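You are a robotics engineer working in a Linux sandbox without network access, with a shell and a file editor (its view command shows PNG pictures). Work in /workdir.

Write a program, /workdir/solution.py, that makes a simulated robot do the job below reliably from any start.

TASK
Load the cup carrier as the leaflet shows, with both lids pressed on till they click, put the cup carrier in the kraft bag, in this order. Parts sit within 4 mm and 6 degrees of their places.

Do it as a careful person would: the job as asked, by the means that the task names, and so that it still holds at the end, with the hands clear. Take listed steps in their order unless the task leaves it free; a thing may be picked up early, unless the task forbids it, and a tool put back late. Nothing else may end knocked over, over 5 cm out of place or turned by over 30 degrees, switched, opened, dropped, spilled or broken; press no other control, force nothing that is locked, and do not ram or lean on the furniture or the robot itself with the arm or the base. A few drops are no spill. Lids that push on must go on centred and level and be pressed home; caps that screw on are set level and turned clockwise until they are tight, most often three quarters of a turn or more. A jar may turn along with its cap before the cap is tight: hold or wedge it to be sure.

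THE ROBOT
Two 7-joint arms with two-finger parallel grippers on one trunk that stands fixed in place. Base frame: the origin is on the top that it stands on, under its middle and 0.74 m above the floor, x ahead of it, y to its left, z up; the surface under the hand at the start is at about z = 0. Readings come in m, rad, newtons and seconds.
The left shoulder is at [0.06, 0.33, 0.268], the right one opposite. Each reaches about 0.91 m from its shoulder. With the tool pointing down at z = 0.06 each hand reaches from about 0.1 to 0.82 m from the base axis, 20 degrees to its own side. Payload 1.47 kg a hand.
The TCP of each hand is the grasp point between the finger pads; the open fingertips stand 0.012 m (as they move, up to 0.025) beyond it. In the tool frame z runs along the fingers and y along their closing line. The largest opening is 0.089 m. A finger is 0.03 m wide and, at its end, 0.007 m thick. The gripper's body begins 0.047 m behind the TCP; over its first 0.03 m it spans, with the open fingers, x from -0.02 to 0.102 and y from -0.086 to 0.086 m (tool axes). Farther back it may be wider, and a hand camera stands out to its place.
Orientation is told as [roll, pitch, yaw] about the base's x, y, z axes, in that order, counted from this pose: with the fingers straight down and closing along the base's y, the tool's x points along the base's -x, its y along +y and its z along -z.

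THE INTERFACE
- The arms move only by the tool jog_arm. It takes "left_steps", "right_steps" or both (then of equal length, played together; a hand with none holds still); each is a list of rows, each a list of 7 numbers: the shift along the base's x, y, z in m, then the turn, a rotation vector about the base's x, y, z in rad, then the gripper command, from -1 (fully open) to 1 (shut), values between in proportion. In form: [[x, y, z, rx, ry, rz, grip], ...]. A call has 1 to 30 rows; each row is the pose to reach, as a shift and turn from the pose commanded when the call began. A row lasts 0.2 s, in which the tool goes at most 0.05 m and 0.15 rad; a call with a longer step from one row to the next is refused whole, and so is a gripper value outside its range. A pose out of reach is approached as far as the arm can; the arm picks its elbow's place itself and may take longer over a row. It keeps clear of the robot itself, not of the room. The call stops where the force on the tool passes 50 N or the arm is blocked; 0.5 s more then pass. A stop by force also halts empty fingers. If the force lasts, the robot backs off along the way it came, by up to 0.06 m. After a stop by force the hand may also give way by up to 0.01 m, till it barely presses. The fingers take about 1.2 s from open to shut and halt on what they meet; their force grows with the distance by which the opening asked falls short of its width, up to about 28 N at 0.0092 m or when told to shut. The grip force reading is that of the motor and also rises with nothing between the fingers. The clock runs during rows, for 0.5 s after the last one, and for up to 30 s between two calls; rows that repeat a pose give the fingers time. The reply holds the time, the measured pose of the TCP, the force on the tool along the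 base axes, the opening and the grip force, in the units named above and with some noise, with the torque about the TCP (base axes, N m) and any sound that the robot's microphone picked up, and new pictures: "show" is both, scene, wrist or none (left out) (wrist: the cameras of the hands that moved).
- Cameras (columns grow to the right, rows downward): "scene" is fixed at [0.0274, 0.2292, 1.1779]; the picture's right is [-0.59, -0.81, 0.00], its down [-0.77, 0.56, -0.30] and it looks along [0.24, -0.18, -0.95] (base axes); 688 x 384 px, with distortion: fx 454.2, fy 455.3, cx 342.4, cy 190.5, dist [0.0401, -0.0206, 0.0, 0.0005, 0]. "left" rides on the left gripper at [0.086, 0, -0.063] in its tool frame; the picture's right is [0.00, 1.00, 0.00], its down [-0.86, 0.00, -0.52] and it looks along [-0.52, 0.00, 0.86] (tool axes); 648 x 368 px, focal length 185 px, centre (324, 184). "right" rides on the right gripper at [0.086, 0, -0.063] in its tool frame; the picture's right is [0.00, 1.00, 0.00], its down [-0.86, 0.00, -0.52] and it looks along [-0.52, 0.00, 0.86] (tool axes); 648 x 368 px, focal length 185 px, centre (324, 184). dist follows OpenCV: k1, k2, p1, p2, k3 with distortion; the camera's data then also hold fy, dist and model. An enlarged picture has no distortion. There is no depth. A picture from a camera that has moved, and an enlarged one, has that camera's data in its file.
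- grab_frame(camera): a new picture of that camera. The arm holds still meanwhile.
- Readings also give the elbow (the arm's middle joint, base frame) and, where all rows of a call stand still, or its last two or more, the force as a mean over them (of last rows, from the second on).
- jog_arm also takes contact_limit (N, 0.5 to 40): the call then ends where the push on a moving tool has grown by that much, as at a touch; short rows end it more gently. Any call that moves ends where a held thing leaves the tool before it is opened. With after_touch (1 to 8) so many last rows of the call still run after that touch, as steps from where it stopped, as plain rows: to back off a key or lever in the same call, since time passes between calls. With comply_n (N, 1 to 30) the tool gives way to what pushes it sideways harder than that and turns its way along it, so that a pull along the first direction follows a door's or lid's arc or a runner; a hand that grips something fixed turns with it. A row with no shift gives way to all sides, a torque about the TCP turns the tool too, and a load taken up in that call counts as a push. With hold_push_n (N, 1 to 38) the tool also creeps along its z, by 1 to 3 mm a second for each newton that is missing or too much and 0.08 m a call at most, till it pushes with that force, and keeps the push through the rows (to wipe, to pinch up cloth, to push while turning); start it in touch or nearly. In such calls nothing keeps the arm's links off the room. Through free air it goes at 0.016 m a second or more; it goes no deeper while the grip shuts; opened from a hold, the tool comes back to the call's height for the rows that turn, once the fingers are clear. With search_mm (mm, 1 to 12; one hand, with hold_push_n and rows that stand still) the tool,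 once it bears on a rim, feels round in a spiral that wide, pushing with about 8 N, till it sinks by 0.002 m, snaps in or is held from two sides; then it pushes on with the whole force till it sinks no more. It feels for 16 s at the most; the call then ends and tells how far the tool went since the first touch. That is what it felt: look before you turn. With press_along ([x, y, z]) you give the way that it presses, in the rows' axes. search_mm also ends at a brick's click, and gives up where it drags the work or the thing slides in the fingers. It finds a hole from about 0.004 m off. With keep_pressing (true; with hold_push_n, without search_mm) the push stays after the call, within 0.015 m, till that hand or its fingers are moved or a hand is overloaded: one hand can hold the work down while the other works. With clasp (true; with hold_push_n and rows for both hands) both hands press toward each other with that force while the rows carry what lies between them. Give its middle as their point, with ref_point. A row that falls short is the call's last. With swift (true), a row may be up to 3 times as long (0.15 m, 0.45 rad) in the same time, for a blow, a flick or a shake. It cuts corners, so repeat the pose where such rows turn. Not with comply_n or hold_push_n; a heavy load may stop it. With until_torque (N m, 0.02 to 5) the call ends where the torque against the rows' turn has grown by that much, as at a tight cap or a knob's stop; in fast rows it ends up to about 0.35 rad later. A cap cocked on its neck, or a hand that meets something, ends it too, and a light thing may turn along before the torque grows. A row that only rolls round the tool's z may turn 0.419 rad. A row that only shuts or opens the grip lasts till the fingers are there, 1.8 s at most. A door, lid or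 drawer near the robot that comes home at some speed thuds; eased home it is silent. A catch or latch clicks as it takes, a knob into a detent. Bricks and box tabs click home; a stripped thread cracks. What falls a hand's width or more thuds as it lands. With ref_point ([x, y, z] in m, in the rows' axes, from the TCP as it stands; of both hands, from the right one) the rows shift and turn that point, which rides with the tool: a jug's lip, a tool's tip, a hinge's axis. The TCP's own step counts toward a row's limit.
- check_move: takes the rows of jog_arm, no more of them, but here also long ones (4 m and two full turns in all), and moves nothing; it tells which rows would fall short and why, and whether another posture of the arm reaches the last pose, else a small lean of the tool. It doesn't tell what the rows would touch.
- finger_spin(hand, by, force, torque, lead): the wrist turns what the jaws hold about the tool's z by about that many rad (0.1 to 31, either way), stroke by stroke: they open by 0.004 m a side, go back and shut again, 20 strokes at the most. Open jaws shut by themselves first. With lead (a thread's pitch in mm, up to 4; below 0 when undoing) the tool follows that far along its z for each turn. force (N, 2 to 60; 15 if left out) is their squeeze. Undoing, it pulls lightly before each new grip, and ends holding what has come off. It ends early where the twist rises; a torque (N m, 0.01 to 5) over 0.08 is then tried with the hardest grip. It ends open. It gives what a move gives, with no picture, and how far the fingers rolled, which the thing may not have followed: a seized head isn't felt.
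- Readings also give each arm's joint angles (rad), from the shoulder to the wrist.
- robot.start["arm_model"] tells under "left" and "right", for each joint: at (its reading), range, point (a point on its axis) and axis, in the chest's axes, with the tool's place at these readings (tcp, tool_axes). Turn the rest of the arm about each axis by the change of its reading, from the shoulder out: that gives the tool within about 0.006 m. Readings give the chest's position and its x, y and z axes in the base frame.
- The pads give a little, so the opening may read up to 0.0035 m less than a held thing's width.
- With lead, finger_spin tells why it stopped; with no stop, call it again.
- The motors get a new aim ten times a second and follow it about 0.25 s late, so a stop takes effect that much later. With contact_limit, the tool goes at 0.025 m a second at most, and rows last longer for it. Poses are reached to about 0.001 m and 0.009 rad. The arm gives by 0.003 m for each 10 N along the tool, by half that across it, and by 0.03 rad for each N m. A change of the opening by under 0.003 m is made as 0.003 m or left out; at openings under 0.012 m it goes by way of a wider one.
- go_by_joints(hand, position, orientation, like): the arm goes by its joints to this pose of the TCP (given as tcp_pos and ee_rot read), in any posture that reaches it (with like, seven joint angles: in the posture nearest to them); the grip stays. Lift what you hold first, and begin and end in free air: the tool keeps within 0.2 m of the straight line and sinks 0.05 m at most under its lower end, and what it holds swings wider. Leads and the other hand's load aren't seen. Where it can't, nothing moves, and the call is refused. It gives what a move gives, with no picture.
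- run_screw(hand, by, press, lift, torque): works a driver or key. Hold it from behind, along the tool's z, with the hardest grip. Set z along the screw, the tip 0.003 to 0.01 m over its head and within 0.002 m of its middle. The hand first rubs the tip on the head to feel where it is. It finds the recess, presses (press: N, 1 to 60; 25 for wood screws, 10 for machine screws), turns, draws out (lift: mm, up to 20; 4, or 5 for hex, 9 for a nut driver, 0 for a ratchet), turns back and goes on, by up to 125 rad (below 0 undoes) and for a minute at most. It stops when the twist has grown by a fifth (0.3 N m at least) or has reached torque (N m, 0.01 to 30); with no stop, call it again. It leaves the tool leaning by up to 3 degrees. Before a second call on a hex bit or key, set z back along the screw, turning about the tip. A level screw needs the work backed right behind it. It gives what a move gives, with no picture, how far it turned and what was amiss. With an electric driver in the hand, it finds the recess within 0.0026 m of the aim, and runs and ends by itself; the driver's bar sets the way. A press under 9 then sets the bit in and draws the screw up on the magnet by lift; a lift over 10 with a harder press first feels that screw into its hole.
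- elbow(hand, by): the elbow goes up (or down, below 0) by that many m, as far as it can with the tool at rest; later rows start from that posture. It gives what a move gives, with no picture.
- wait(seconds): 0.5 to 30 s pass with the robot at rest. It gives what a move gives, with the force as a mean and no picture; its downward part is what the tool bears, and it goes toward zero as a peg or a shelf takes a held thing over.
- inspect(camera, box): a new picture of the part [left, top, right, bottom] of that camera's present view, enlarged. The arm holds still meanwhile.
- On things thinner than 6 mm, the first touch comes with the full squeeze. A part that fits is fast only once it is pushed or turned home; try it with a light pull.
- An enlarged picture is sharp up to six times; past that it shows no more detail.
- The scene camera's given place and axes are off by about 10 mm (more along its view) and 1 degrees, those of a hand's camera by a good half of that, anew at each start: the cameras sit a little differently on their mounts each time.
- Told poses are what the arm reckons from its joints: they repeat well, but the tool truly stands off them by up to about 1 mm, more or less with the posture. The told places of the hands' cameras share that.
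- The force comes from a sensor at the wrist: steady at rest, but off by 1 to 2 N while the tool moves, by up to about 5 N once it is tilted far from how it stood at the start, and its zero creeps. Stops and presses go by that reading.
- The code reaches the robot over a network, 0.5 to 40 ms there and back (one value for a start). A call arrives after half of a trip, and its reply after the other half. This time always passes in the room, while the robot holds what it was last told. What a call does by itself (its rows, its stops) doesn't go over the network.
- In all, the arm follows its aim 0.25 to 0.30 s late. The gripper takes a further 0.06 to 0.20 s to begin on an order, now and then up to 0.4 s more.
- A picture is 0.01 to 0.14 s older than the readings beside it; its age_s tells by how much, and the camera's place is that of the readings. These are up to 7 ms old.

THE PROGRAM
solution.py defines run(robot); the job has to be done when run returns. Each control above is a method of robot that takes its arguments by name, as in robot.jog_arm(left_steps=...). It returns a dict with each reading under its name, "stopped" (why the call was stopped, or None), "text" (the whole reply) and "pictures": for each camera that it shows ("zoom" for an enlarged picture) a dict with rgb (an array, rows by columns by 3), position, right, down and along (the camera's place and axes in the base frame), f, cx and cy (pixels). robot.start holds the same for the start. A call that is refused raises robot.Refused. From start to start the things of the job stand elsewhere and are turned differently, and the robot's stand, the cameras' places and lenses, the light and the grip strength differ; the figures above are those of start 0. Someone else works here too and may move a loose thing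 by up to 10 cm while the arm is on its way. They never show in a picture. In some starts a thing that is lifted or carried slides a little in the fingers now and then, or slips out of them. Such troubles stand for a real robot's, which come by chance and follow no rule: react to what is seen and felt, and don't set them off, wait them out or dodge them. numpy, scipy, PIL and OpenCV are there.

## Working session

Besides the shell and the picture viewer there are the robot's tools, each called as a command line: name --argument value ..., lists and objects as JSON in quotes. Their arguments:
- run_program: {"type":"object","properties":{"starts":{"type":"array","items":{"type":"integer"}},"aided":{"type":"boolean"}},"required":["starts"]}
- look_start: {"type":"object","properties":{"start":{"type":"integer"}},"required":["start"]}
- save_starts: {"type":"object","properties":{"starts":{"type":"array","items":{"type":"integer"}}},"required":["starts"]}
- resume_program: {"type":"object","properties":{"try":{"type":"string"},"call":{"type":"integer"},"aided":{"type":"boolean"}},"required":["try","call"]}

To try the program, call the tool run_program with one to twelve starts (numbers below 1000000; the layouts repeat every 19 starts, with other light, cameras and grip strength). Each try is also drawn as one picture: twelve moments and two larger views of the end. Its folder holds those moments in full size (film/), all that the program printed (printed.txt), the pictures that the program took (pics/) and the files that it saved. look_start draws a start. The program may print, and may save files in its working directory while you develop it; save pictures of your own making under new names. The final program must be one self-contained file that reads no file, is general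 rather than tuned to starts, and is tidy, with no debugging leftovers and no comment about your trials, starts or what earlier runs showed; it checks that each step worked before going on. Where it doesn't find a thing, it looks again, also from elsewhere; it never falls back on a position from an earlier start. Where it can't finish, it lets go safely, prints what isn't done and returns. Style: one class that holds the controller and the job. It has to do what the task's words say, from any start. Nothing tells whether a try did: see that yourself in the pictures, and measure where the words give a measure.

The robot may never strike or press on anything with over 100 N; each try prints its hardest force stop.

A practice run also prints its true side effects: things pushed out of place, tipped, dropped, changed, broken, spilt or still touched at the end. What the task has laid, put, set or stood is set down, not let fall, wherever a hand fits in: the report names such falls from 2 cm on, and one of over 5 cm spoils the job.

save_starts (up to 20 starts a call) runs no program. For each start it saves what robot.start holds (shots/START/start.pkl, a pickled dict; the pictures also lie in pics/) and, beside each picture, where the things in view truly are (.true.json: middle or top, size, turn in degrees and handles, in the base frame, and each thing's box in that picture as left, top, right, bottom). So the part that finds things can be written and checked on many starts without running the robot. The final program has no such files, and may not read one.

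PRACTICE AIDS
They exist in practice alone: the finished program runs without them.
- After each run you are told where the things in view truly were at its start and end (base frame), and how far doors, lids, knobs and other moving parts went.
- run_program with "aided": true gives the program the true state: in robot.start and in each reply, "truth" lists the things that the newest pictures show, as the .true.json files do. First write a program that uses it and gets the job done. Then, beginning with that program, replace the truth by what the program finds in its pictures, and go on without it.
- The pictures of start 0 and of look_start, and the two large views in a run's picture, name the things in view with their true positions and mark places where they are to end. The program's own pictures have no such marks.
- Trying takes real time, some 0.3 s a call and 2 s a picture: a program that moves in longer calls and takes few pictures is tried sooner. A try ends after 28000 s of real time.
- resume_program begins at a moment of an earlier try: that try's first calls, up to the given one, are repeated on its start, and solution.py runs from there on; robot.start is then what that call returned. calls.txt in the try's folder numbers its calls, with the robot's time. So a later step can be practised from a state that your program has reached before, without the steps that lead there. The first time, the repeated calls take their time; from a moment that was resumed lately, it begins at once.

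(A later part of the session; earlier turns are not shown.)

```bash
cd /workdir; cat src/00_head.py src/10_things.py src/12_edges.py
```

```text
"""Load the cup carrier as the leaflet shows, then put it in the kraft bag.

The hand cameras are calibrated on the scene, every thing is found by its edges, and each part is
measured again before it is gripped, in the fingers and over its place. One arm works at a time
while the other is parked behind the table. Lengths are in m, angles in rad, poses are 4 x 4
matrices, and the frame of a thing has its origin under the middle of its foot.
"""
import heapq
import warnings
from collections import Counter
from contextlib import contextmanager, suppress
from itertools import combinations, islice, product
from types import SimpleNamespace

import cv2
import numpy as np
from scipy.ndimage import gaussian_filter1d, maximum_filter
from scipy.optimize import least_squares
from scipy.spatial import Delaunay
from scipy.spatial.distance import cdist
from scipy.spatial.transform import Rotation

warnings.filterwarnings("ignore", "Gimbal lock")

X, Y, Z = np.eye(3)
DOWN = np.diag([-1.0, 1.0, -1.0, 1.0])
SIDE = {"left": 1, "right": -1}
OTHER = {"left": "right", "right": "left"}
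OPEN = 0.089
RELEASE = 0.011
GIVE = 0.0006
TIGHT = 0.1


# ---------------------------------------------------------------------------------- geometry

def pose(shift=(0, 0, 0), turn=(0, 0, 0)):
    """The pose made of a shift and a rotation vector."""
    matrix = np.eye(4)
    matrix[:3, :3] = Rotation.from_rotvec(np.array(turn, float)).as_matrix()
    matrix[:3, 3] = shift
    return matrix


def moved(frame, points):
    return points @ frame[:3, :3].T + frame[:3, 3]


def turn_between(start, end):
    """The rotation vector, in base axes, that takes one pose's axes to another's."""
    return Rotation.from_matrix(end[..., :3, :3] @ np.swapaxes(start[..., :3, :3], -1, -2)).as_rotvec()


def lean(frame):
    return np.arccos(np.clip(frame[..., 2, 2], -1, 1))


def about(point, turn):
    """The turn about a point, as a pose."""
    return pose(point, turn) @ pose(-np.array(point))


def steadied(frame, pivot):
    """A frame with a slight lean taken out by a turn about one of its own points."""
    if lean(frame) > 0.15:
        return frame
    return pose(moved(frame, pivot), Z * np.arctan2(frame[1, 0] - frame[0, 1], frame[0, 0] + frame[1, 1])) @ pose(-pivot)


def unit(vectors):
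    return vectors / np.maximum(np.linalg.norm(vectors, axis=-1, keepdims=True), 1e-12)


def block(x, y, z, corner=0.0):
    """A solid spanning these ranges, its upright edges rounded: (pose, half sizes, corner radius)."""
    spans = np.array([x, y, z], float)
    return pose(spans.mean(1)), np.abs(spans[:, 1] - spans[:, 0]) / 2, corner


def post(radius, low, high, x=0.0):
    return block((x - radius, x + radius), (-radius, radius), (low, high), radius)


def placed(frame, solids):
    return [(frame @ at, half, corner) for at, half, corner in solids]


def distance(points, solids):
    """Signed distance from points to the nearest of the solids."""
    nearest = np.full(points.shape[:-1], 1.0)
    for at, half, corner in solids:
        x, y, z = np.moveaxis(np.abs((points - at[:3, 3]) @ at[:3, :3]) - half + [corner, corner, 0], -1, 0)
        side = np.hypot(np.maximum(x, 0), np.maximum(y, 0)) + np.minimum(np.maximum(x, y), 0) - corner
        gap = np.hypot(np.maximum(side, 0), np.maximum(z, 0)) + np.minimum(np.maximum(side, z), 0)
        nearest = np.minimum(nearest, gap)
    return nearest


def hidden(points, eye, solids, grown):
    """Which points the solids, grown by so much, hide from the eye."""
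    result = np.zeros(len(points), bool)
    for at, half, corner in solids:
        start, half = (eye - at[:3, 3]) @ at[:3, :3], np.maximum(half + grown, 3e-4)
        ray = (points - eye) @ at[:3, :3] + 1e-12
        cuts = np.sort([(half - start) / ray, (-half - start) / ray], 0)
        enter, leave = np.maximum(cuts[0].max(1), 0), np.minimum(cuts[1].min(1), 1)
        if corner and abs(corner + grown - half[0]) < 1e-6:
            nearest = np.clip(-ray[:, :2] @ start[:2] / (ray[:, :2] ** 2).sum(1), enter, leave)
            leave[np.hypot(*(start + nearest[:, None] * ray)[:, :2].T) > half[0]] = -1
        result |= enter < leave
    return result


def skin(solids, spacing):
    """Points spread over the surfaces of solids."""
    clouds = []
    for at, half, corner in solids:
        grid = np.stack(np.meshgrid(*[np.linspace(-h, h, int(2 * h / spacing) + 2) for h in half]), -1).reshape(-1, 3)
        grid = grid[(np.abs(grid) > half - 1e-9).any(1)]
        core = np.clip(grid[:, :2], corner - half[:2], half[:2] - corner)
        out = grid[:, :2] - core
        grid[:, :2] = core + unit(out) * np.minimum(np.linalg.norm(out, axis=1, keepdims=True), corner)
        clouds.append(moved(at, grid))
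    return np.vstack(clouds)


def beads(start, end, radius):
    """Spheres (x, y, z, radius) that fill a capsule."""
    count = int(np.linalg.norm(np.subtract(end, start)) / (0.8 * radius)) + 2
    return np.c_[np.linspace(start, end, count), np.full(count, radius)]


# ---------------------------------------------------------------------------------- the robot's shape

# Capsules of the left arm with all joints at zero, from its shoulder: (joints before it, from, to, radius).
LINKS = (
    (0, (0, 0, -0.25), (0, 0, -0.11), 0.052),
    (0, (0, 0, -0.21), (0, 0, -0.2), 0.069),
    (0, (-0.05, 0, -0.245), (-0.09, 0, -0.245), 0.025),
    (1, (0, 0, -0.11), (0, 0, 0), 0.049),
    (2, (0, -0.066, 0), (0, -0.066, 0.1), 0.05),
    (2, (0, -0.03, 0.1), (0, 0, 0.11), 0.048),
    (2, (0, 0, 0.14), (0, 0, 0.2), 0.047),
    (3, (0, 0, 0.23), (0.0525, -0.025, 0.293), 0.047),
    (4, (0.0525, 0.02, 0.293), (0.0525, 0.068, 0.293), 0.046),
    (4, (0.03, 0.068, 0.32), (-0.025, 0.06, 0.38), 0.044),
    (4, (-0.025, 0, 0.38), (-0.025, 0, 0.47), 0.041),
    (5, (-0.025, 0.02, 0.5), (-0.025, 0.065, 0.56), 0.036),
    (5, (-0.025, 0.065, 0.59), (-0.025, 0.06, 0.635), 0.04),
    (6, (-0.025, 0, 0.635), (-0.101, 0, 0.64), 0.044),
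    (6, (-0.101, 0, 0.67), (-0.101, 0, 0.72), 0.04),
)
MAST = np.vstack([beads((0, 0, 0.1), (-0.19, 0, 0.77), 0.027), beads((-0.13, 0, 0.09), (0.005, 0, 0.09), 0.037),
                  beads((-0.01, 0, 0.02), (-0.01, 0, 0.04), 0.047), beads((-0.13, -0.04, 0.8), (-0.13, 0.04, 0.8), 0.07)])
HAND_BODY = [block((-0.026, 0.035), (-0.053, 0.053), (-0.083, -0.047), 0.012),
             block((-0.038, 0.038), (-0.053, 0.053), (-0.175, -0.083), 0.025),
             block((-0.058, -0.03), (-0.016, 0.016), (-0.125, -0.08)), post(0.039, -0.25, -0.175)]
HAND_CAMERA = [block((0.072, 0.112), (-0.017, 0.017), (-0.102, -0.06)),
               block((0.035, 0.08), (-0.008, 0.008), (-0.13, -0.088))]
HAND_SKIN = skin(HAND_BODY + HAND_CAMERA, 0.012)


def fingertip(opening):
    """How far the fingertips stand beyond the TCP."""
    return np.sqrt(0.0547 ** 2 - (opening / 2 - 0.0095) ** 2) - 0.03


def fingers(opening):
    tip, pad = fingertip(opening), opening / 2
    steps = ((0.016, 0.007, tip, tip - 0.008), (0.016, 0.0145, tip - 0.008, tip - 0.046),
             (0.014, 0.028, tip - 0.046, tip - 0.058), (0.014, 0.052 - 0.09 * opening, tip - 0.058, -0.085))
    return [block((-wide, wide), (side * pad, side * (pad + thick)), (front, back))
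            for side in (1, -1) for wide, thick, front, back in steps]


def hand_beads(opening):
    """A coarse cover of the hand by spheres, in the tool frame."""
    tip, pad = fingertip(opening), opening / 2
    parts = [beads((-0.04, 0, -0.1), (0.093, 0, -0.082), 0.024)]
    for side in (1, -1):
        parts += [beads((0.004, side * 0.02, -0.075), (0, side * 0.014, -0.14), 0.037),
                  beads((0, side * (pad + 0.004), tip - 0.014), (0, side * (pad + 0.006), tip - 0.045), 0.016),
                  beads((0, side * (pad + 0.018), tip - 0.06), (0, side * (pad + 0.03), -0.065), 0.017)]
    return np.vstack(parts)

# ---------------------------------------------------------------------------------- the things

BOARD = pose((0, -0.0965, 0.0095), X * 1.005)
SOLIDS = {
    "vial": [post(0.011, 0, 0.07)],
    "napkin": [block((-0.025, 0.025), (-0.007, 0.007), (0, 0.09))],
    "cup": [post(0.024, 0, 0.04), post(0.027, 0.04, 0.085), post(0.03, 0.085, 0.115)],
    "lid": [post(0.0325, 0, 0.008), post(0.026, 0.008, 0.02)],
    "straw": [post(0.005, 0, 0.15)],
    "stand": [block((-0.095, 0.095), (-0.0275, 0.0275), (0, 0.04))],
    "carrier": [block((-0.097, 0.097), (-0.057, 0.057), (0, 0.05)), block((-0.003, 0.003), (-0.049, 0.021), (0.05, 0.177))],
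    "bag": [block((side * 0.088, side * 0.095), (-0.137, 0.137), (0, 0.16)) for side in (1, -1)]
           + [block((-0.095, 0.095), (side * 0.128, side * 0.137), (0, 0.16)) for side in (1, -1)],
    "leaflet": placed(BOARD, [block((-0.21, 0.21), (0, 0.297), (-0.16, 0))]),
}
BAG_HANDLES = block((-0.095, 0.19), (-0.065, 0.065), (0.15, 0.27))
WALL = block((-2, 2), (0.08, 1), (-1, 2))
# Until the wall has been seen, the arms stay inside the nearest places where it could stand.
UNSEEN = [solid for side in (1, 0, -1) for solid in placed(pose((0.06, 0.33 * side, 0), Z * side * np.pi / 4),
                                                           [block((0.31 if side else 0.62, 1), (-2, 2), (-1, 2))])]
TABLE = block((-2, 2), (-2, 2), (-1, 0))
SKINS = {kind: skin(solids, 0.02) for kind, solids in SOLIDS.items()}
BEADS = {"vial": beads(Z * 0.008, Z * 0.06, 0.013), "straw": beads(Z * 0.006, Z * 0.145, 0.008),
         "cup": beads(Z * 0.02, Z * 0.09, 0.032), "lid": beads(Z * 0.01, Z * 0.011, 0.033),
         "napkin": np.vstack([beads((x, 0, 0.01), (x, 0, 0.08), 0.016) for x in (-0.014, 0.014)]),
         "carrier": np.vstack([beads((-0.075, y, z), (0.075, y, z), 0.027) for y in (-0.034, 0.034) for z in (0.025, 0.075, 0.125)])}
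ROUND = np.array([pose(turn=Z * yaw) for yaw in np.radians(np.arange(0, 360, 15))])
SPINS = dict.fromkeys(("napkin", "carrier"), ROUND[::12])
# The lengths of the things that look the same from both ends.
REVERSIBLE = {"napkin": 0.09, "straw": 0.15}


def holds(point, depth, width, spread, cost, turns=ROUND[:1], tilts=(0, 0.15, 0.3, 0.45, 0.6)):
    """Upright and leaning ways to pinch a thing at a point, the fingers ending so far below it."""
    ways = []
    for turn, tilt in product(turns, np.union1d(tilts, np.negative(tilts))):
        aside = np.clip(0.02 * tilt, -0.008, 0.008)
        bite = (depth - (0.016 - abs(aside)) * np.sin(abs(tilt))) / np.cos(tilt)
        tool = pose(point) @ turn @ pose(turn=Y * tilt) @ DOWN @ pose((aside, 0, bite - fingertip(width)))
        ways.append(SimpleNamespace(tool=tool, point=np.array(point), width=width, spread=spread, cost=cost * abs(tilt)))
    return sorted(ways, key=lambda way: way.cost)


def side_holds(kind, heights, depth, width, spread, turn=ROUND[0], edge=0.0):
    """Ways to pinch a thing that lies on its side, on its axis or so far above it."""
    turns = turn @ pose(turn=Y * np.pi / 2) @ ROUND[::12]
    ways = [way for height in heights for way in holds((edge, 0, height), depth, width, spread, 0.2, turns, (0, 0.25, 0.5, 0.7, 0.9))
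            if distance(moved(way.tool, HAND_SKIN), SOLIDS[kind]).min() > 0.004]
    return sorted(ways, key=lambda way: way.cost)


HOLDS = {
    "vial": holds((0, 0, 0.061), 0.009, 0.022, 0.042, 0.5),
    "napkin": holds((0, 0, 0.083), 0.007, 0.05, 0.064, 0.9, ROUND[6:7], (0, 0.3, 0.6, 0.72, 0.84))
              + holds((0, 0, 0.079), 0.009, 0.014, 0.034, 0.9),
    "cup": holds((0, 0, 0.107), 0.011, 0.059, 0.082, 1),
    "lid": holds((0, 0, 0.015), 0.0052, 0.052, 0.074, 1.3),
    "straw": holds((0, 0, 0.139), 0.009, 0.01, 0.044, 0.7),
    "carrier": holds((0, -0.014, 0.165), 0.011, 0.006, 0.022, 1, ROUND[6::12]),
}
SIDE_HOLDS = {
    "vial": side_holds("vial", (0.055, 0.035), 0.009, 0.022, 0.038) + side_holds("vial", (0.062, 0.01), 0.004, 0.022, 0.029),
    "napkin": side_holds("napkin", (0.07, 0.045), 0.0058, 0.05, 0.06, ROUND[6]) + side_holds("napkin", (0.08,), 0.001, 0.05, 0.057, ROUND[6])
              + side_holds("napkin", (0.075, 0.05), 0.007, 0.014, 0.024, edge=0.019),
    "lid": holds((0, 0, 0.004), 0.008, 0.065, 0.085, 1, [pose(turn=X * np.pi)]) + HOLDS["lid"],
    "cup": [way for height, width in ((0.075, 0.055), (0.098, 0.058), (0.045, 0.051))
            for way in side_holds("cup", (height,), 0.007, width, width + 0.013)],
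    "straw": side_holds("straw", (0.125, 0.1, 0.07), 0.004, 0.01, 0.022) + side_holds("straw", (0.14,), 0.004, 0.01, 0.018),
}
PUSHES = holds((0, 0, 0.012), 0.009, 0, 0, 1, tilts=(0, 0.25, 0.55, 0.85))


def headroom(kind, frame):
    """How far a thing has to rise from this frame to pass over all others."""
    return (0.22 if kind == "lid" else 0.19) - moved(frame, SKINS[kind])[:, 2].min()


# The leaflet: the order of the parts and their seats in the carrier, the red cup's first.
ORDER = ("vial", "napkin", "cup", "lid", "straw", "carrier")
SEATS = {"vial": [(0.049, 0.036, 0.012), (-0.049, 0.036, 0.012)], "napkin": [(0, 0.036, 0.012)],
         "cup": [(-0.0515, -0.0175, 0.012), (0.0515, -0.0175, 0.012)], "straw": [(0.08, 0.036, 0.012), (-0.08, 0.036, 0.012)]}
APPROACH = {"vial": 0.046, "napkin": 0.046, "cup": 0.05, "lid": 0.03, "straw": 0.046, "carrier": 0.17}
PLATE = 0.05
NUDGES = np.vstack([Z * 0, 0.0016 * ROUND[[0, 12, 4, 16, 8, 20], :3, 0]])
# The carrier comes down between the bag's handles and eases aside the one that leans over the opening.
BAG_ENTRY = np.array([(0.075, 0, 0.29), (0.075, 0, 0.235), (-0.01, 0, 0.265), (0, 0, 0.17), (0, 0, 0.08), (0, 0, 0)])
# Where a lid that has landed upside down passes from hand to hand, and a posture near that of either arm there.
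MEETING, LEVEL = (0.25, -0.02, 0.5), (0.5, -1.1, -0.1, 2.7, 1.6, 1.2, 0.3)
STOCK = [("napkin", (0.05, 0, 0.005)), ("straw", (-0.025, 0, 0.005)), ("straw", (-0.075, 0, 0.005))]
COUNTS = {"leaflet": 1, "bag": 1, "carrier": 1, "stand": 1, "cup": 2, "lid": 2, "vial": 2}
SPOTS = {"right": [(0.3, -0.28), (0.26, -0.06), (0.3, -0.5), (0.42, -0.1), (0.1, -0.58)],
         "left": [(0.26, 0.06), (0.3, 0.28), (0.25, 0.52), (0.08, 0.58), (0.42, 0.2)]}

# ---------------------------------------------------------------------------------- their edges

# An edge point has a place, a tangent, a direction in which its mix of colours (tone) rises, a
# direction from which it can be seen (none for the flank of a round body) and a weight for the
# opposite contrast, which an outline can have. Round things are drawn with their x toward the eye.
EDGE = np.dtype([(name, float, 3) for name in ("point", "tangent", "rise", "facing", "tone")] + [("flip", float)])
WHITE, KRAFT, AMBER = np.array([0, 0.4, 0.6]), np.array([0.4, 0.6, 0]), np.array([0, 1.5, -1.5])
RED = np.array([1, -1, 0])


def edge(point, tangent, rise, facing, tone, flip):
    edges = np.zeros(len(point), EDGE)
    for name, value in zip(EDGE.names, (point, tangent, rise, facing, tone, flip)):
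        edges[name] = value
    return edges


def ring(radius, height, tone, centre=(0, 0), side=0, flip=0.0):
    """A level circle with more of the tone inside or above it: all of it, its near (1) or its far side (-1)."""
    angles = np.linspace(-1.3, 1.3, int(8 + radius * 400)) if side else np.arange(0, 1, 1 / int(12 + radius * 800)) * 2 * np.pi
    out = np.c_[np.cos(angles), np.sin(angles), 0 * angles] * (side or 1)
    return edge(radius * out + (*centre, height), np.cross(Z, out), Z if side > 0 else -out, out if side > 0 else Z, tone, flip)


def beneath(edges):
    """The same edges as seen from below."""
    edges["facing"] = -Z
    return edges


def ends(top, foot, height, top_tone, foot_tone):
    """What a round body with these radii shows of its two ends once it lies on its side."""
    upper = ring(top, height, -top_tone, side=1, flip=0.4)
    upper["facing"] = unit(upper["facing"] - 2 * Z)
    return np.concatenate([upper, beneath(ring(foot, 0, foot_tone, side=-1, flip=0.4))])


def flanks(low, high, tone, flip=0.5):
    """Both outlines of a round body between two (radius, height) pairs."""
    radius, height = np.linspace(low, high, int(3 + (high[1] - low[1]) * 200))[1:-1].T
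    slope = (high[0] - low[0]) / (high[1] - low[1])
    return np.concatenate([edge(np.c_[0 * radius, side * radius, height], (0, side * slope, 1), -side * Y, 0, tone, flip) for side in (1, -1)])


def line(start, end, rise, facing, tone, flip=0.0, trim=0.003):
    along = unit(np.subtract(end, start))
    count = int(2 + 55 * np.linalg.norm(np.subtract(end, start)) ** 0.75)
    return edge(np.linspace(start + trim * along, end - trim * along, count), along, rise, facing, tone, flip)


def square(x, y, height, tone, centre=(0, 0), facing=(0, 1), flip=0.0, trim=0.003):
    """A level rectangle with more of the tone inside, seen from a mix of (outside, above)."""
    corners = np.array([(x, y, 0), (-x, y, 0), (-x, -y, 0), (x, -y, 0), (x, y, 0)]) + (*centre, height)
    return np.concatenate([line(start, end, -out, facing[0] * out + facing[1] * Z, tone, flip, trim)
                           for start, end, out in zip(corners, corners[1:], (Y, -X, -Y, X))])


def uprights(x, y, low, high, tone):
    """The upright edges of a thin slab that lies along x, as seen on its faces and, from nearly straight on, on its ends."""
    return np.concatenate([line((end * x, face * y, low), (end * x, face * y, high), rise, facing, tone, 0.5)
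                           for end, face in product((1, -1), repeat=2) for rise, facing in ((-end * X, face * Y), (-face * Y, end * X / 8))])


def turned(frame, edges):
    edges = edges.copy()
    edges["point"] = moved(frame, edges["point"])
    for name in ("tangent", "rise", "facing"):
        edges[name] = edges[name] @ frame[:3, :3].T
    return edges


# The first list of each kind holds the edges that the search looks for, the second those that only sharpen the fit.
CURVES = {
    "vial": ([ring(0.0113, 0.069, WHITE, flip=0.4)],
             [ring(0.0113, 0.0557, WHITE - AMBER, side=1), flanks((0.0113, 0.056), (0.0113, 0.069), WHITE),
              flanks((0.0108, 0), (0.0108, 0.056), AMBER, 0.2), ring(0.0108, 0.0013, AMBER, side=1, flip=0.2),
              ends(0.0113, 0.0108, 0.069, WHITE, AMBER)]),
    "cup": ([ring(0.0303, 0.115, WHITE, flip=0.4), ring(0.0252, 0.115, -WHITE), ring(0.0224, 0.115, WHITE), ring(0.0079, 0.115, -WHITE)],
            [ring(0.0285, 0.102, WHITE, side=1), ring(0.0277, 0.0866, -WHITE, side=1), ring(0.0263, 0.0594, WHITE, side=1),
             flanks((0.0263, 0.06), (0.0277, 0.086), WHITE), flanks((0.0225, 0), (0.0256, 0.058), -WHITE),
             ends(0.0303, 0.0225, 0.115, WHITE, -WHITE)]),
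    "lid": ([ring(0.0322, 0.0057, WHITE, flip=0.3), ring(0.0038, 0.015, -WHITE, flip=0.4)],
            [ring(0.0322, 0, WHITE, side=1, flip=0.5), ring(0.0249, 0.0197, WHITE, flip=0.5), ring(0.0208, 0.0197, -WHITE, flip=0.5),
             beneath(ring(0.0325, 0, WHITE, flip=0.3)), beneath(ring(0.0038, 0.0145, -WHITE, flip=0.4)),
             beneath(ring(0.0263, 0.0058, -WHITE, side=-1, flip=0.3))]),
    "straw": ([ring(0.0043, 0.15, WHITE, flip=0.4)],
              [ring(0.005, band + side * 0.0039, side * WHITE, side=1) for band in (0.0239, 0.1261) for side in (1, -1)]
              + [flanks((0.005, low), (0.005, high), WHITE) for low, high in ((0, 0.02), (0.028, 0.122), (0.13, 0.15))]
              + [ring(0.0045, 0.001, WHITE, side=1, flip=0.4), ends(0.0045, 0.0045, 0.15, WHITE, WHITE)]),
    "napkin": ([square(0.025, 0.007, 0.0894, WHITE, flip=0.4, trim=0.002)],
               [square(0.025, 0.007, 0.0565, WHITE, facing=(1, 0)), square(0.025, 0.007, 0.0335, -WHITE, facing=(1, 0)),
                square(0.025, 0.007, 0, WHITE, facing=(1, 0), flip=0.4), uprights(0.025, 0.007, 0.056, 0.09, WHITE),
                uprights(0.025, 0.007, 0, 0.0335, WHITE)]),
    "stand": ([square(0.095, 0.0275, 0.0393, KRAFT, trim=0.008)], [square(0.095, 0.0275, 0.0005, AMBER, facing=(1, 0), trim=0.008)]),
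    "carrier": ([square(0.097, 0.057, 0.0494, KRAFT), square(0.027, 0.009, 0.0494, -KRAFT, (0, 0.036))]
                + [ring(radius, 0.0494, -KRAFT, (side * x, y)) for side in (1, -1)
                   for x, y, radius in ((0.049, 0.036, 0.0119), (0.08, 0.036, 0.0061), (0.0515, -0.0175, 0.0265))],
                [ring(0.0335, 0.0504, -side * RED, (side * 0.0515, -0.0175)) for side in (1, -1)]
                + [line((x, -0.049, 0.177), (x, 0.021, 0.177), -np.sign(x) * X, Z, KRAFT, 0.4, 0.01) for x in (0.003, -0.003)]),
    "bag": ([square(0.079, 0.118, 0.0005, AMBER / 2 + KRAFT / 2)], [square(0.0905, 0.132, 0.16, 3 * KRAFT, flip=1)]),
    "leaflet": ([turned(BOARD, square(0.21, 0.1485, 0, WHITE, (0, 0.1485), trim=0.006))], []),
}
EDGES = {kind: np.concatenate(first + second) for kind, (first, second) in CURVES.items()}


def facing_edges(kind, eye):
    """The edges of a thing that face an eye, both in its own frame."""
    edges, far = EDGES[kind].copy(), np.hypot(*eye[:2]) + 1e-9
    if kind in ("vial", "cup", "lid", "straw"):
        flank = ~edges["facing"].any(1)
        points, tangents = edges["point"][flank], edges["tangent"][flank]
        sine = (points[:, 1] + tangents[:, 1] * (eye[2] - points[:, 2])) / far
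        edges["point"][flank, :2] = points[:, 1:2] * np.c_[sine, np.sqrt(np.maximum(1 - sine ** 2, 0))]
        edges["facing"][flank] = (np.abs(sine) < 0.8)[:, None] * unit(X + Z * eye[2] / far)
        edges = turned(pose(turn=Z * np.arctan2(eye[1], eye[0])), edges)
    sight = unit(eye - edges["point"])
    return edges[((sight * edges["facing"]).sum(1) > 0.1) & (np.abs((sight * edges["tangent"]).sum(1)) < 0.97)]


def rests(kind, leans, heights=(0,), axes=(X,)):
    """Frames of a thing that leans so much, its middle over the origin and its lowest point at one of the heights."""
    frames = []
    for angle, height, axis in product(leans, heights, axes):
        points = moved(pose(turn=axis * angle), EDGES[kind]["point"])
        frames.append(pose((*-(points.min(0) + points.max(0))[:2] / 2, height - points[:, 2].min()), axis * angle))
    return frames


# How a thing that has fallen may have come to rest, other than standing on the table: (flat, propped up).
SHELVES, LEDGES, SLANTS = (0.04, 0.05), (0, 0.013, 0.026, 0.04), np.arange(0.25, 1.55, 0.25)
FALLEN = {
    "vial": (rests("vial", [np.pi / 2], (0, *SHELVES)) + rests("vial", [0], SHELVES), rests("vial", [*SLANTS, *SLANTS + 1.5], LEDGES)),
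    "napkin": (rests("napkin", [np.pi / 2], (0, *SHELVES), (X, Y)) + rests("napkin", [0], SHELVES), rests("napkin", SLANTS, LEDGES, (X, Y))),
    "cup": (rests("cup", [1.503]), rests("cup", [*SLANTS, 1.75, 2], LEDGES[:2])),
    "lid": (rests("lid", [np.pi], (0, *SHELVES)) + rests("lid", [0], SHELVES), rests("lid", [*SLANTS, *SLANTS + 1.45], LEDGES)),
    "straw": (rests("straw", [np.pi / 2], (0, *SHELVES)), rests("straw", np.arange(0.2, 1.55, 0.1), LEDGES[:2])),
}

# How freely a fit may shift a thing along x, y and z and turn it about them; in the fingers, those of the tool.
STANDING = np.array([0.005, 0.005, 1e-6, 1e-6, 1e-6, 0.05])
NEARBY = np.array([0.005, 0.005, 0.002, 1e-6, 1e-6, 0.05])
SEATED = np.array([0.002, 0.002, 0.001, 0.025, 0.025, 0.01])
PROPPED = np.array([0.005, 0.005, 0.005, 0.1, 0.1, 0.05])
GRIPPED = np.array([0.0015, 0.00015, 0.0015, 0.002, 0.03, 0.002])
SURE = 0.3
```

```bash
cd /workdir; cat src/15_class.py src/20_kin.py src/30_motion.py
```

```text
class Thing:
    """Something on the table, or seated in another thing, its base."""

    def __init__(self, kind, place, base=None, colour=None):
        self.kind, self.place, self.base, self.colour = kind, place, base, colour

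    @property
    def frame(self):
        return self.base.frame @ self.place if self.base else self.place

    @frame.setter
    def frame(self, frame):
        self.place = np.linalg.inv(self.base.frame) @ frame if self.base else frame

    @property
    def socketed(self):
        """Whether it sits in a hole or on a rim, where it can lean a little."""
        return bool(self.base) and self.kind != "carrier"

    @property
    def entry(self):
        """The shifts, in base axes, by which it has to come into its place; None where that is straight down."""
        return BAG_ENTRY @ self.base.frame[:3, :3].T if self.base and self.base.kind == "bag" else None

    @contextmanager
    def imagined(self, frame):
        """Take it to be in another frame for the time being."""
        before = self.base, self.place
        self.base, self.place = None, frame
        yield
        self.base, self.place = before

    def rests_on(self, other):
        """Whether it is the other thing or goes along with it."""
        return self is other or bool(self.base and self.base.rests_on(other))


class View:
    """A picture from a hand's camera, with the tool, the fingers and the spheres round the robot as they stood."""

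    def __init__(self, hand, picture, tool, jaws, body):
        self.hand, self.tool, self.jaws, self.body = hand, tool, jaws, body
        axes = np.transpose([picture[name] for name in ("right", "down", "along")])
        self.told = pose(picture["position"], Rotation.from_matrix(axes).as_rotvec())
        self.focal, self.centre = picture["f"], np.array([picture["cx"], picture["cy"]]) - 0.5
        self.rgb = picture["rgb"]
        self.size = np.array(self.rgb.shape[1::-1])
        self.features = None


class Missing(Exception):
    """The things given are not seen where they were."""


class Unfinished(Exception):
    """The job cannot go on."""


class Packer:
    """Drives the two arms and does the job with them."""

    def __init__(self, robot):
        self.robot, self.reply = robot, robot.start
        self.arms = {hand: self.build_arm(hand) for hand in SIDE}
        for hand, arm in self.arms.items():
            arm.stops = np.array([self.folded(hand, bearing, *spot) for bearing in np.arange(-1.6, 2.9, 0.4)
                                  for spot in ((0.15, 0.58), (0.3, 0.45), (0.48, 0.45))])
            arm.other = self.folded(OTHER[hand], 2.8, 0.35, 0.5)
        self.working = "left"
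        self.opening = dict.fromkeys(SIDE, OPEN)
        self.mounts = {hand: np.zeros(6) for hand in SIDE}
        self.things = []
        self.held = self.way = None
        self.hover = 0.3
        self.ground = None
        self.clicked = False
        self.vouched, self.failures = [], []
        self.chance = np.random.default_rng(0)

    # ------------------------------------------------------------------------------ readings

    def call(self, control, **arguments):
        self.reply = getattr(self.robot, control)(**arguments)
        self.clicked |= "snap" in self.reply["text"]

    def all(self, kind):
        return [thing for thing in self.things if thing.kind == kind]

    def holds(self, kind):
        return bool(self.held) and self.held.kind == kind

    def joints(self, hand):
        return np.array(self.reply[hand + "_joint angles"])

    def tool(self, hand):
        turn = Rotation.from_euler("xyz", self.reply[hand + "_ee_rot"]).as_rotvec()
        return pose(self.reply[hand + "_tcp_pos"], turn) @ DOWN


    # ------------------------------------------------------------------------------ kinematics

    def build_arm(self, hand):
        """The arm's joints, tool and cover of spheres with all joints at zero, in the base frame."""
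        model = self.robot.start["arm_model"][hand]
        chest = pose(self.reply["chest position"])
        chest[:3, :3] = np.transpose(self.reply["chest axes"])
        tool = pose(model["tcp"])
        tool[:3, :3] = Rotation.from_matrix(np.transpose(model["tool_axes"])).as_matrix()
        low, high = np.transpose(model["range"])
        arm = SimpleNamespace(points=moved(chest, np.array(model["point"])), tool=chest @ tool, low=low, high=high,
                              axes=unit(np.array(model["axis"]) @ chest[:3, :3].T))
        frames = self.link_frames(arm, -np.array([model["at"]]))[0]
        arm.points = np.array([moved(frame, point) for frame, point in zip(frames, arm.points)])
        arm.axes = np.einsum("nij,nj->ni", frames[:7, :3, :3], arm.axes)
        arm.tool = frames[7] @ arm.tool
        arm.shoulder = arm.points[1]
        covers = [beads(start, end, radius) for _, start, end, radius in LINKS]
        arm.beads = np.vstack(covers) * [1, SIDE[hand], 1, 1] + np.r_[arm.shoulder, 0]
        arm.links = np.repeat([link[0] for link in LINKS], [len(cover) for cover in covers])
        return arm

    @staticmethod
    def link_frames(arm, postures):
        """For each posture, how the base and the seven links have moved from the zero posture."""
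        frames = [np.tile(np.eye(4), (len(postures), 1, 1))]
        for point, axis, angles in zip(arm.points, arm.axes, postures.T):
            cross = np.cross(np.eye(3), axis)
            joint = frames[0].copy()
            joint[:, :3, :3] += np.sin(angles)[:, None, None] * cross + (1 - np.cos(angles))[:, None, None] * (cross @ cross)
            joint[:, :3, 3] = point - joint[:, :3, :3] @ point
            frames.append(frames[-1] @ joint)
        return np.stack(frames, 1)

    def tool_at(self, hand, postures):
        return self.link_frames(self.arms[hand], np.atleast_2d(postures))[:, 7] @ self.arms[hand].tool

    def solve(self, hand, tools, seeds, rounds=45):
        """Postures near the seeds that reach the tool poses, and which of them do."""
        arm, postures = self.arms[hand], np.array(seeds, float)
        for _ in range(rounds):
            frames = self.link_frames(arm, postures)
            reached = frames[:, 7] @ arm.tool
            axes = np.einsum("nkij,kj->nki", frames[:, :7, :3, :3], arm.axes)
            points = np.einsum("nkij,kj->nki", frames[:, :7, :3, :3], arm.points) + frames[:, :7, :3, 3]
            error = np.c_[tools[..., :3, 3] - reached[:, :3, 3], 0.3 * turn_between(reached, tools)]
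            effect = np.concatenate([np.cross(axes, reached[:, None, :3, 3] - points), 0.3 * axes], 2)
            normal = np.swapaxes(effect, 1, 2) @ effect + 1e-4 * np.eye(6)
            step = (effect @ np.linalg.solve(normal, error[..., None]))[..., 0]
            step /= np.maximum(1, np.abs(step).max(1, keepdims=True) / 0.3)
            postures = np.clip(postures + step, arm.low + 0.05, arm.high - 0.05)
        return postures, np.linalg.norm(error, axis=1) < 5e-4

    def plain_posture(self, hand, tool):
        """The elbow-up posture for a tool pose, or None."""
        offset = tool[:3, 3] - self.arms[hand].shoulder
        bearing = -SIDE[hand] * np.arctan2(offset[1], offset[0])
        postures, good = self.solve(hand, tool, [[bearing, 0, 0, 1.6, 0, 1.6, roll] for roll in (-2, 0, 2)])
        return min(postures[good], key=lambda q: abs(q[2]) + abs(q[4]), default=None)

    def folded(self, hand, bearing, reach, height, roll=0.0):
        """A posture with the tool upright, so far from the shoulder on a bearing counted outward."""
        arm = self.arms[hand]
        tool = pose(arm.shoulder * [1, 1, 0] + [reach, 0, height], Z * np.pi) @ DOWN
        posture = self.solve(hand, tool, [[0, 0, 0, 1.6, 0, 1.6, 0]])[0][0]
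        return posture + [-bearing, 0, 0, 0, 0, 0, roll]

    # ------------------------------------------------------------------------------ clearance

    def spheres(self, hand, postures, opening, load=None):
        """Centres for each posture, radii and link numbers of the spheres that cover an arm and its load."""
        arm = self.arms[hand]
        extra = hand_beads(opening) if load is None else np.vstack([hand_beads(opening), load])
        cover = np.vstack([arm.beads, np.c_[moved(arm.tool, extra[:, :3]), extra[:, 3]]])
        links = np.r_[arm.links, np.full(len(extra), 7)]
        frames = self.link_frames(arm, np.atleast_2d(postures))
        centres = np.concatenate([cover[links == k, :3] @ np.swapaxes(frames[:, k, :3, :3], 1, 2) + frames[:, k, None, :3, 3]
                                  for k in range(8)], 1)
        return centres, cover[:, 3], links

    def robot_gap(self, hand, postures, opening, load=None, other=None):
        """For each posture, the least gap between the arm and the rest of the robot."""
        centres, radii, links = self.spheres(hand, postures, opening, load)
        far, far_radii, _ = self.spheres(OTHER[hand], self.joints(OTHER[hand]) if other is None else other, OPEN)
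        fixed = np.vstack([MAST, np.c_[far[0], far_radii]])
        moving = links > 1
        apart = links[moving, None] - links >= np.where(links[moving, None] == 7, 3, 4)
        reach = radii[moving, None] + np.r_[np.where(links < 5, radii, -1), fixed[:, 3]]
        reach[:, :len(links)][~apart] = -1
        return np.array([(cdist(own[moving], np.vstack([own, fixed[:, :3]])) - reach).min() for own in centres])

    def room_gap(self, hand, postures, opening, solids, load=None, first_link=3, last_link=7):
        """For each posture, the least gap between these links of the arm and the solids."""
        centres, radii, links = self.spheres(hand, postures, opening, load)
        chosen = (links >= first_link) & (links <= last_link)
        return (distance(centres[:, chosen], solids) - radii[chosen]).min(1)

    def obstacles(self, moving=None, into_bag=False):
        """The solids of all known things but the one that moves, with the wall behind the leaflet."""
        bagging = moving and (into_bag or any(map(moving.rests_on, self.all("bag"))))
        extra = {"leaflet": [WALL], "bag": [] if bagging else [BAG_HANDLES]}
        return [solid for thing in self.things if not thing.rests_on(moving)
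                for solid in placed(thing.frame, SOLIDS[thing.kind] + extra.get(thing.kind, []))] + ([] if self.all("leaflet") else UNSEEN)

    @staticmethod
    def load_beads(thing, way):
        """Spheres, in the tool frame, round a thing that is held this way."""
        return np.c_[moved(np.linalg.inv(way.tool), BEADS[thing.kind][:, :3]), BEADS[thing.kind][:, 3]]

    def transit_gap(self, hand, postures):
        """For each posture, how much room is left beyond what a move through free air needs."""
        held, opening = self.held, self.opening[hand]
        load = self.load_beads(held, self.way) if held else None
        low = block((-2, 2), (-2, 2), (-1, 0.165 if self.all("bag") else 0.275))
        gap = np.min([self.robot_gap(hand, postures, opening, load) - 0.02,
                      self.room_gap(hand, postures, opening, self.obstacles(held) + [TABLE], load) - 0.02,
                      self.room_gap(hand, postures, opening, [low], load, first_link=7)], 0)
        if held and held.kind in ("cup", "carrier"):
            leans = lean(self.tool_at(hand, postures) @ np.linalg.inv(self.way.tool))
            gap = np.minimum(gap, 0.1 * (0.12 + 2 * lean(self.way.tool @ DOWN) - leans))
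        return gap

    # ------------------------------------------------------------------------------ motion

    def jog(self, hand, changes, **options):
        rows = [[*map(float, change), 1 - 2 * self.opening[hand] / OPEN] for change in changes]
        self.call("jog_arm", **{hand + "_steps": rows}, **options)

    def glide(self, hand, target, step, **options):
        """Move the tool along a straight line; tells whether it got there."""
        start = self.tool(hand)
        change = np.r_[target[:3, 3] - start[:3, 3], turn_between(start, target)]
        count = int(min(max(np.linalg.norm(change[:3]) / step, np.linalg.norm(change[3:]) / 0.05), 29)) + 1
        self.jog(hand, np.linspace(0, change, count + 1)[1:], **options)
        return not self.reply["stopped"] and np.linalg.norm(self.tool(hand)[:3, 3] - target[:3, 3]) < 0.003

    def reach(self, hand, target):
        """Move the tool slowly, stopping at a touch; tells whether it got to the target."""
        self.glide(hand, target, 0.005, contact_limit=4)
        return np.linalg.norm(self.tool(hand)[:3, 3] - target[:3, 3]) < 0.003

    def grip(self, hand, opening):
        """Drive the fingers to an opening; gives the opening that they reach."""
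        self.opening[hand] = opening
        self.jog(hand, np.zeros((2, 6)))
        return self.reply[hand + "_grip_width"]

    def swing(self, hand, posture):
        """Turn the joints evenly toward a posture, while the tool stays near a straight line; gives the share of the way made."""
        for share in (1, 0.5, 0.3, 0.15):
            postures = self.joints(hand) + np.outer(np.linspace(0, share, 12), posture - self.joints(hand))
            tools = self.tool_at(hand, postures)
            points = tools[:, :3, 3]
            stray = cdist(points, np.linspace(points[0], points[-1], 12)).min(1).max()
            if stray < 0.15 and points[:, 2].min() > points[[0, -1], 2].min() - 0.035:
                angles = Rotation.from_matrix((tools[-1] @ DOWN)[:3, :3]).as_euler("xyz").tolist()
                with suppress(self.robot.Refused):
                    self.call("go_by_joints", hand=hand, position=points[-1].tolist(), orientation=angles, like=postures[-1].tolist())
                    return share if not self.reply["stopped"] and np.abs(self.joints(hand) - postures[-1]).max() < 0.7 else 0
        return self.carry(hand, posture) if np.abs(posture - self.joints(hand)).max() < 1 else 0

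    def carry(self, hand, posture):
        """Lead the tool gently along the way toward a posture; the carrier is kept level, so that nothing in it tips."""
        joints, start = self.joints(hand), self.tool(hand)
        for share in (1, 0.5, 0.3, 0.15):
            ease = share * (1 - np.cos(np.linspace(0, np.pi, 31))) / 2
            tools = self.tool_at(hand, joints + np.outer(ease, posture - joints))
            if self.holds("carrier"):
                tools = np.array([steadied(tool @ np.linalg.inv(self.way.tool), self.way.point) @ self.way.tool for tool in tools])
            if max(np.linalg.norm(np.diff(tools[:, :3, 3], axis=0), axis=1).max() / 0.025,
                   np.linalg.norm(turn_between(tools[:-1], tools[1:]), axis=1).max() / 0.09) < 1:
                break
        self.jog(hand, np.c_[tools[1:, :3, 3] - tools[0, :3, 3], turn_between(start, tools[1:])])
        return share if np.linalg.norm(self.tool(hand)[:3, 3] - tools[-1, :3, 3]) < 0.01 else 0

    def free_share(self, hand, start, end, least=0.0):
        """The share of the even way from one posture to another on which the transit gap stays above the least."""
        count = int(np.abs(end - start).max() / 0.1) + 1
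        gaps = self.transit_gap(hand, np.linspace(start, end, count + 1)[1:])
        return np.argmax(np.r_[gaps < least, True]) / count

    def plain_stops(self, hand, ends):
        """Postures at which a way between two others may turn: above or beside them, or drawn in high."""
        shifts = [pose(Z * 0.12)] + [pose(0.14 * spin[:3, 0] + Z * 0.03) for spin in ROUND[::3]]
        beside, good = self.solve(hand, np.vstack([shift @ self.tool_at(hand, ends) for shift in shifts]), np.tile(ends, (len(shifts), 1)))
        return np.vstack([beside[good], *(self.arms[hand].stops + np.r_[np.zeros(6), roll] for roll in ends[:, 6])])

    def winding_stops(self, hand, ends, need):
        """The postures along a winding way between two others: a tree of free legs grows from each until they meet."""
        arm, trees = self.arms[hand], [[[end]] for end in ends]

        def grow(side, aim):
            path = min(trees[side], key=lambda path: np.linalg.norm(path[-1] - aim))
            share = self.free_share(hand, path[-1], aim, need[side] * (len(path) == 1))
            tip = path[-1] + (aim - path[-1]) * (share if share == 1 else 0.7 * share)
            if share and self.transit_gap(hand, tip[None])[0] > 0.002:
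                trees[side].append(path + [tip])
                return share
            return 0

        for side in (0, 1) * 600:
            aim = trees[side][self.chance.integers(len(trees[side]))][-1] + self.chance.normal(0, 0.4, 7)
            if grow(side, np.clip(aim, arm.low + 0.15, arm.high - 0.15)) and grow(1 - side, trees[side][-1][-1]) == 1:
                return np.array(trees[0][-1] + trees[1][-1])
        return ends

    def route(self, hand, ends, need, stops, barred):
        """The postures after the first on the shortest free way between two, by some of the stops; or None."""
        nodes = np.vstack([ends, stops[self.transit_gap(hand, stops) > 0]])
        queue, done = [(0.0, 0.0, [0])], set()
        while queue:
            _, length, path = heapq.heappop(queue)
            leg = nodes[path[-2:]]
            if path[-1] in done or len(path) > 1 and (
                    any(np.abs(leg - other).max() < 0.2 for other in barred)
                    or self.free_share(hand, *leg, min(need[0] * (path[-2] == 0), need[1] * (path[-1] == 1))) < 1):
                continue
            if path[-1] == 1:
                return nodes[path[1:]]
            done.add(path[-1])
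            ahead = length + 0.4 + np.linalg.norm(nodes - nodes[path[-1]], axis=1)
            for node in set(range(len(nodes))) - done:
                heapq.heappush(queue, (ahead[node] + np.linalg.norm(nodes[node] - ends[1]), ahead[node], path + [node]))
        return None

    def travel(self, hand, goal):
        """Take an arm through free air to a posture; tells whether it got there."""
        barred, way = [], goal[None]
        for _ in range(24):
            ends = np.array([self.joints(hand), goal])
            need = np.minimum(self.transit_gap(hand, ends) - 0.003, 0)
            way = self.route(hand, ends, need, np.vstack([way[:-1], self.plain_stops(hand, ends)]), barred)
            if way is None:
                way = self.route(hand, ends, need, self.winding_stops(hand, ends, need), barred)
            if way is None:
                break
            share = (self.carry if self.holds("carrier") else self.swing)(hand, way[0])
            if self.held:
                self.check_grip()
            if share == 1 and len(way) == 1:
                return True
            if share == 0:
                barred.append([ends[0], way[0]])
            way = way[int(share == 1):]
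        return False

    def park(self, hand):
        """Swing an arm behind the table, out of the other's way; tells whether it is there."""
        posture = self.folded(hand, 2.8, 0.35, 0.5, self.joints(hand)[6])
        return np.abs(posture - self.joints(hand)).max() < 0.3 or self.travel(hand, posture)

    def use(self, hand):
        if not self.park(OTHER[hand]):
            raise Unfinished(f"the {OTHER[hand]} arm finds no way to its resting place")
        self.working = hand
```

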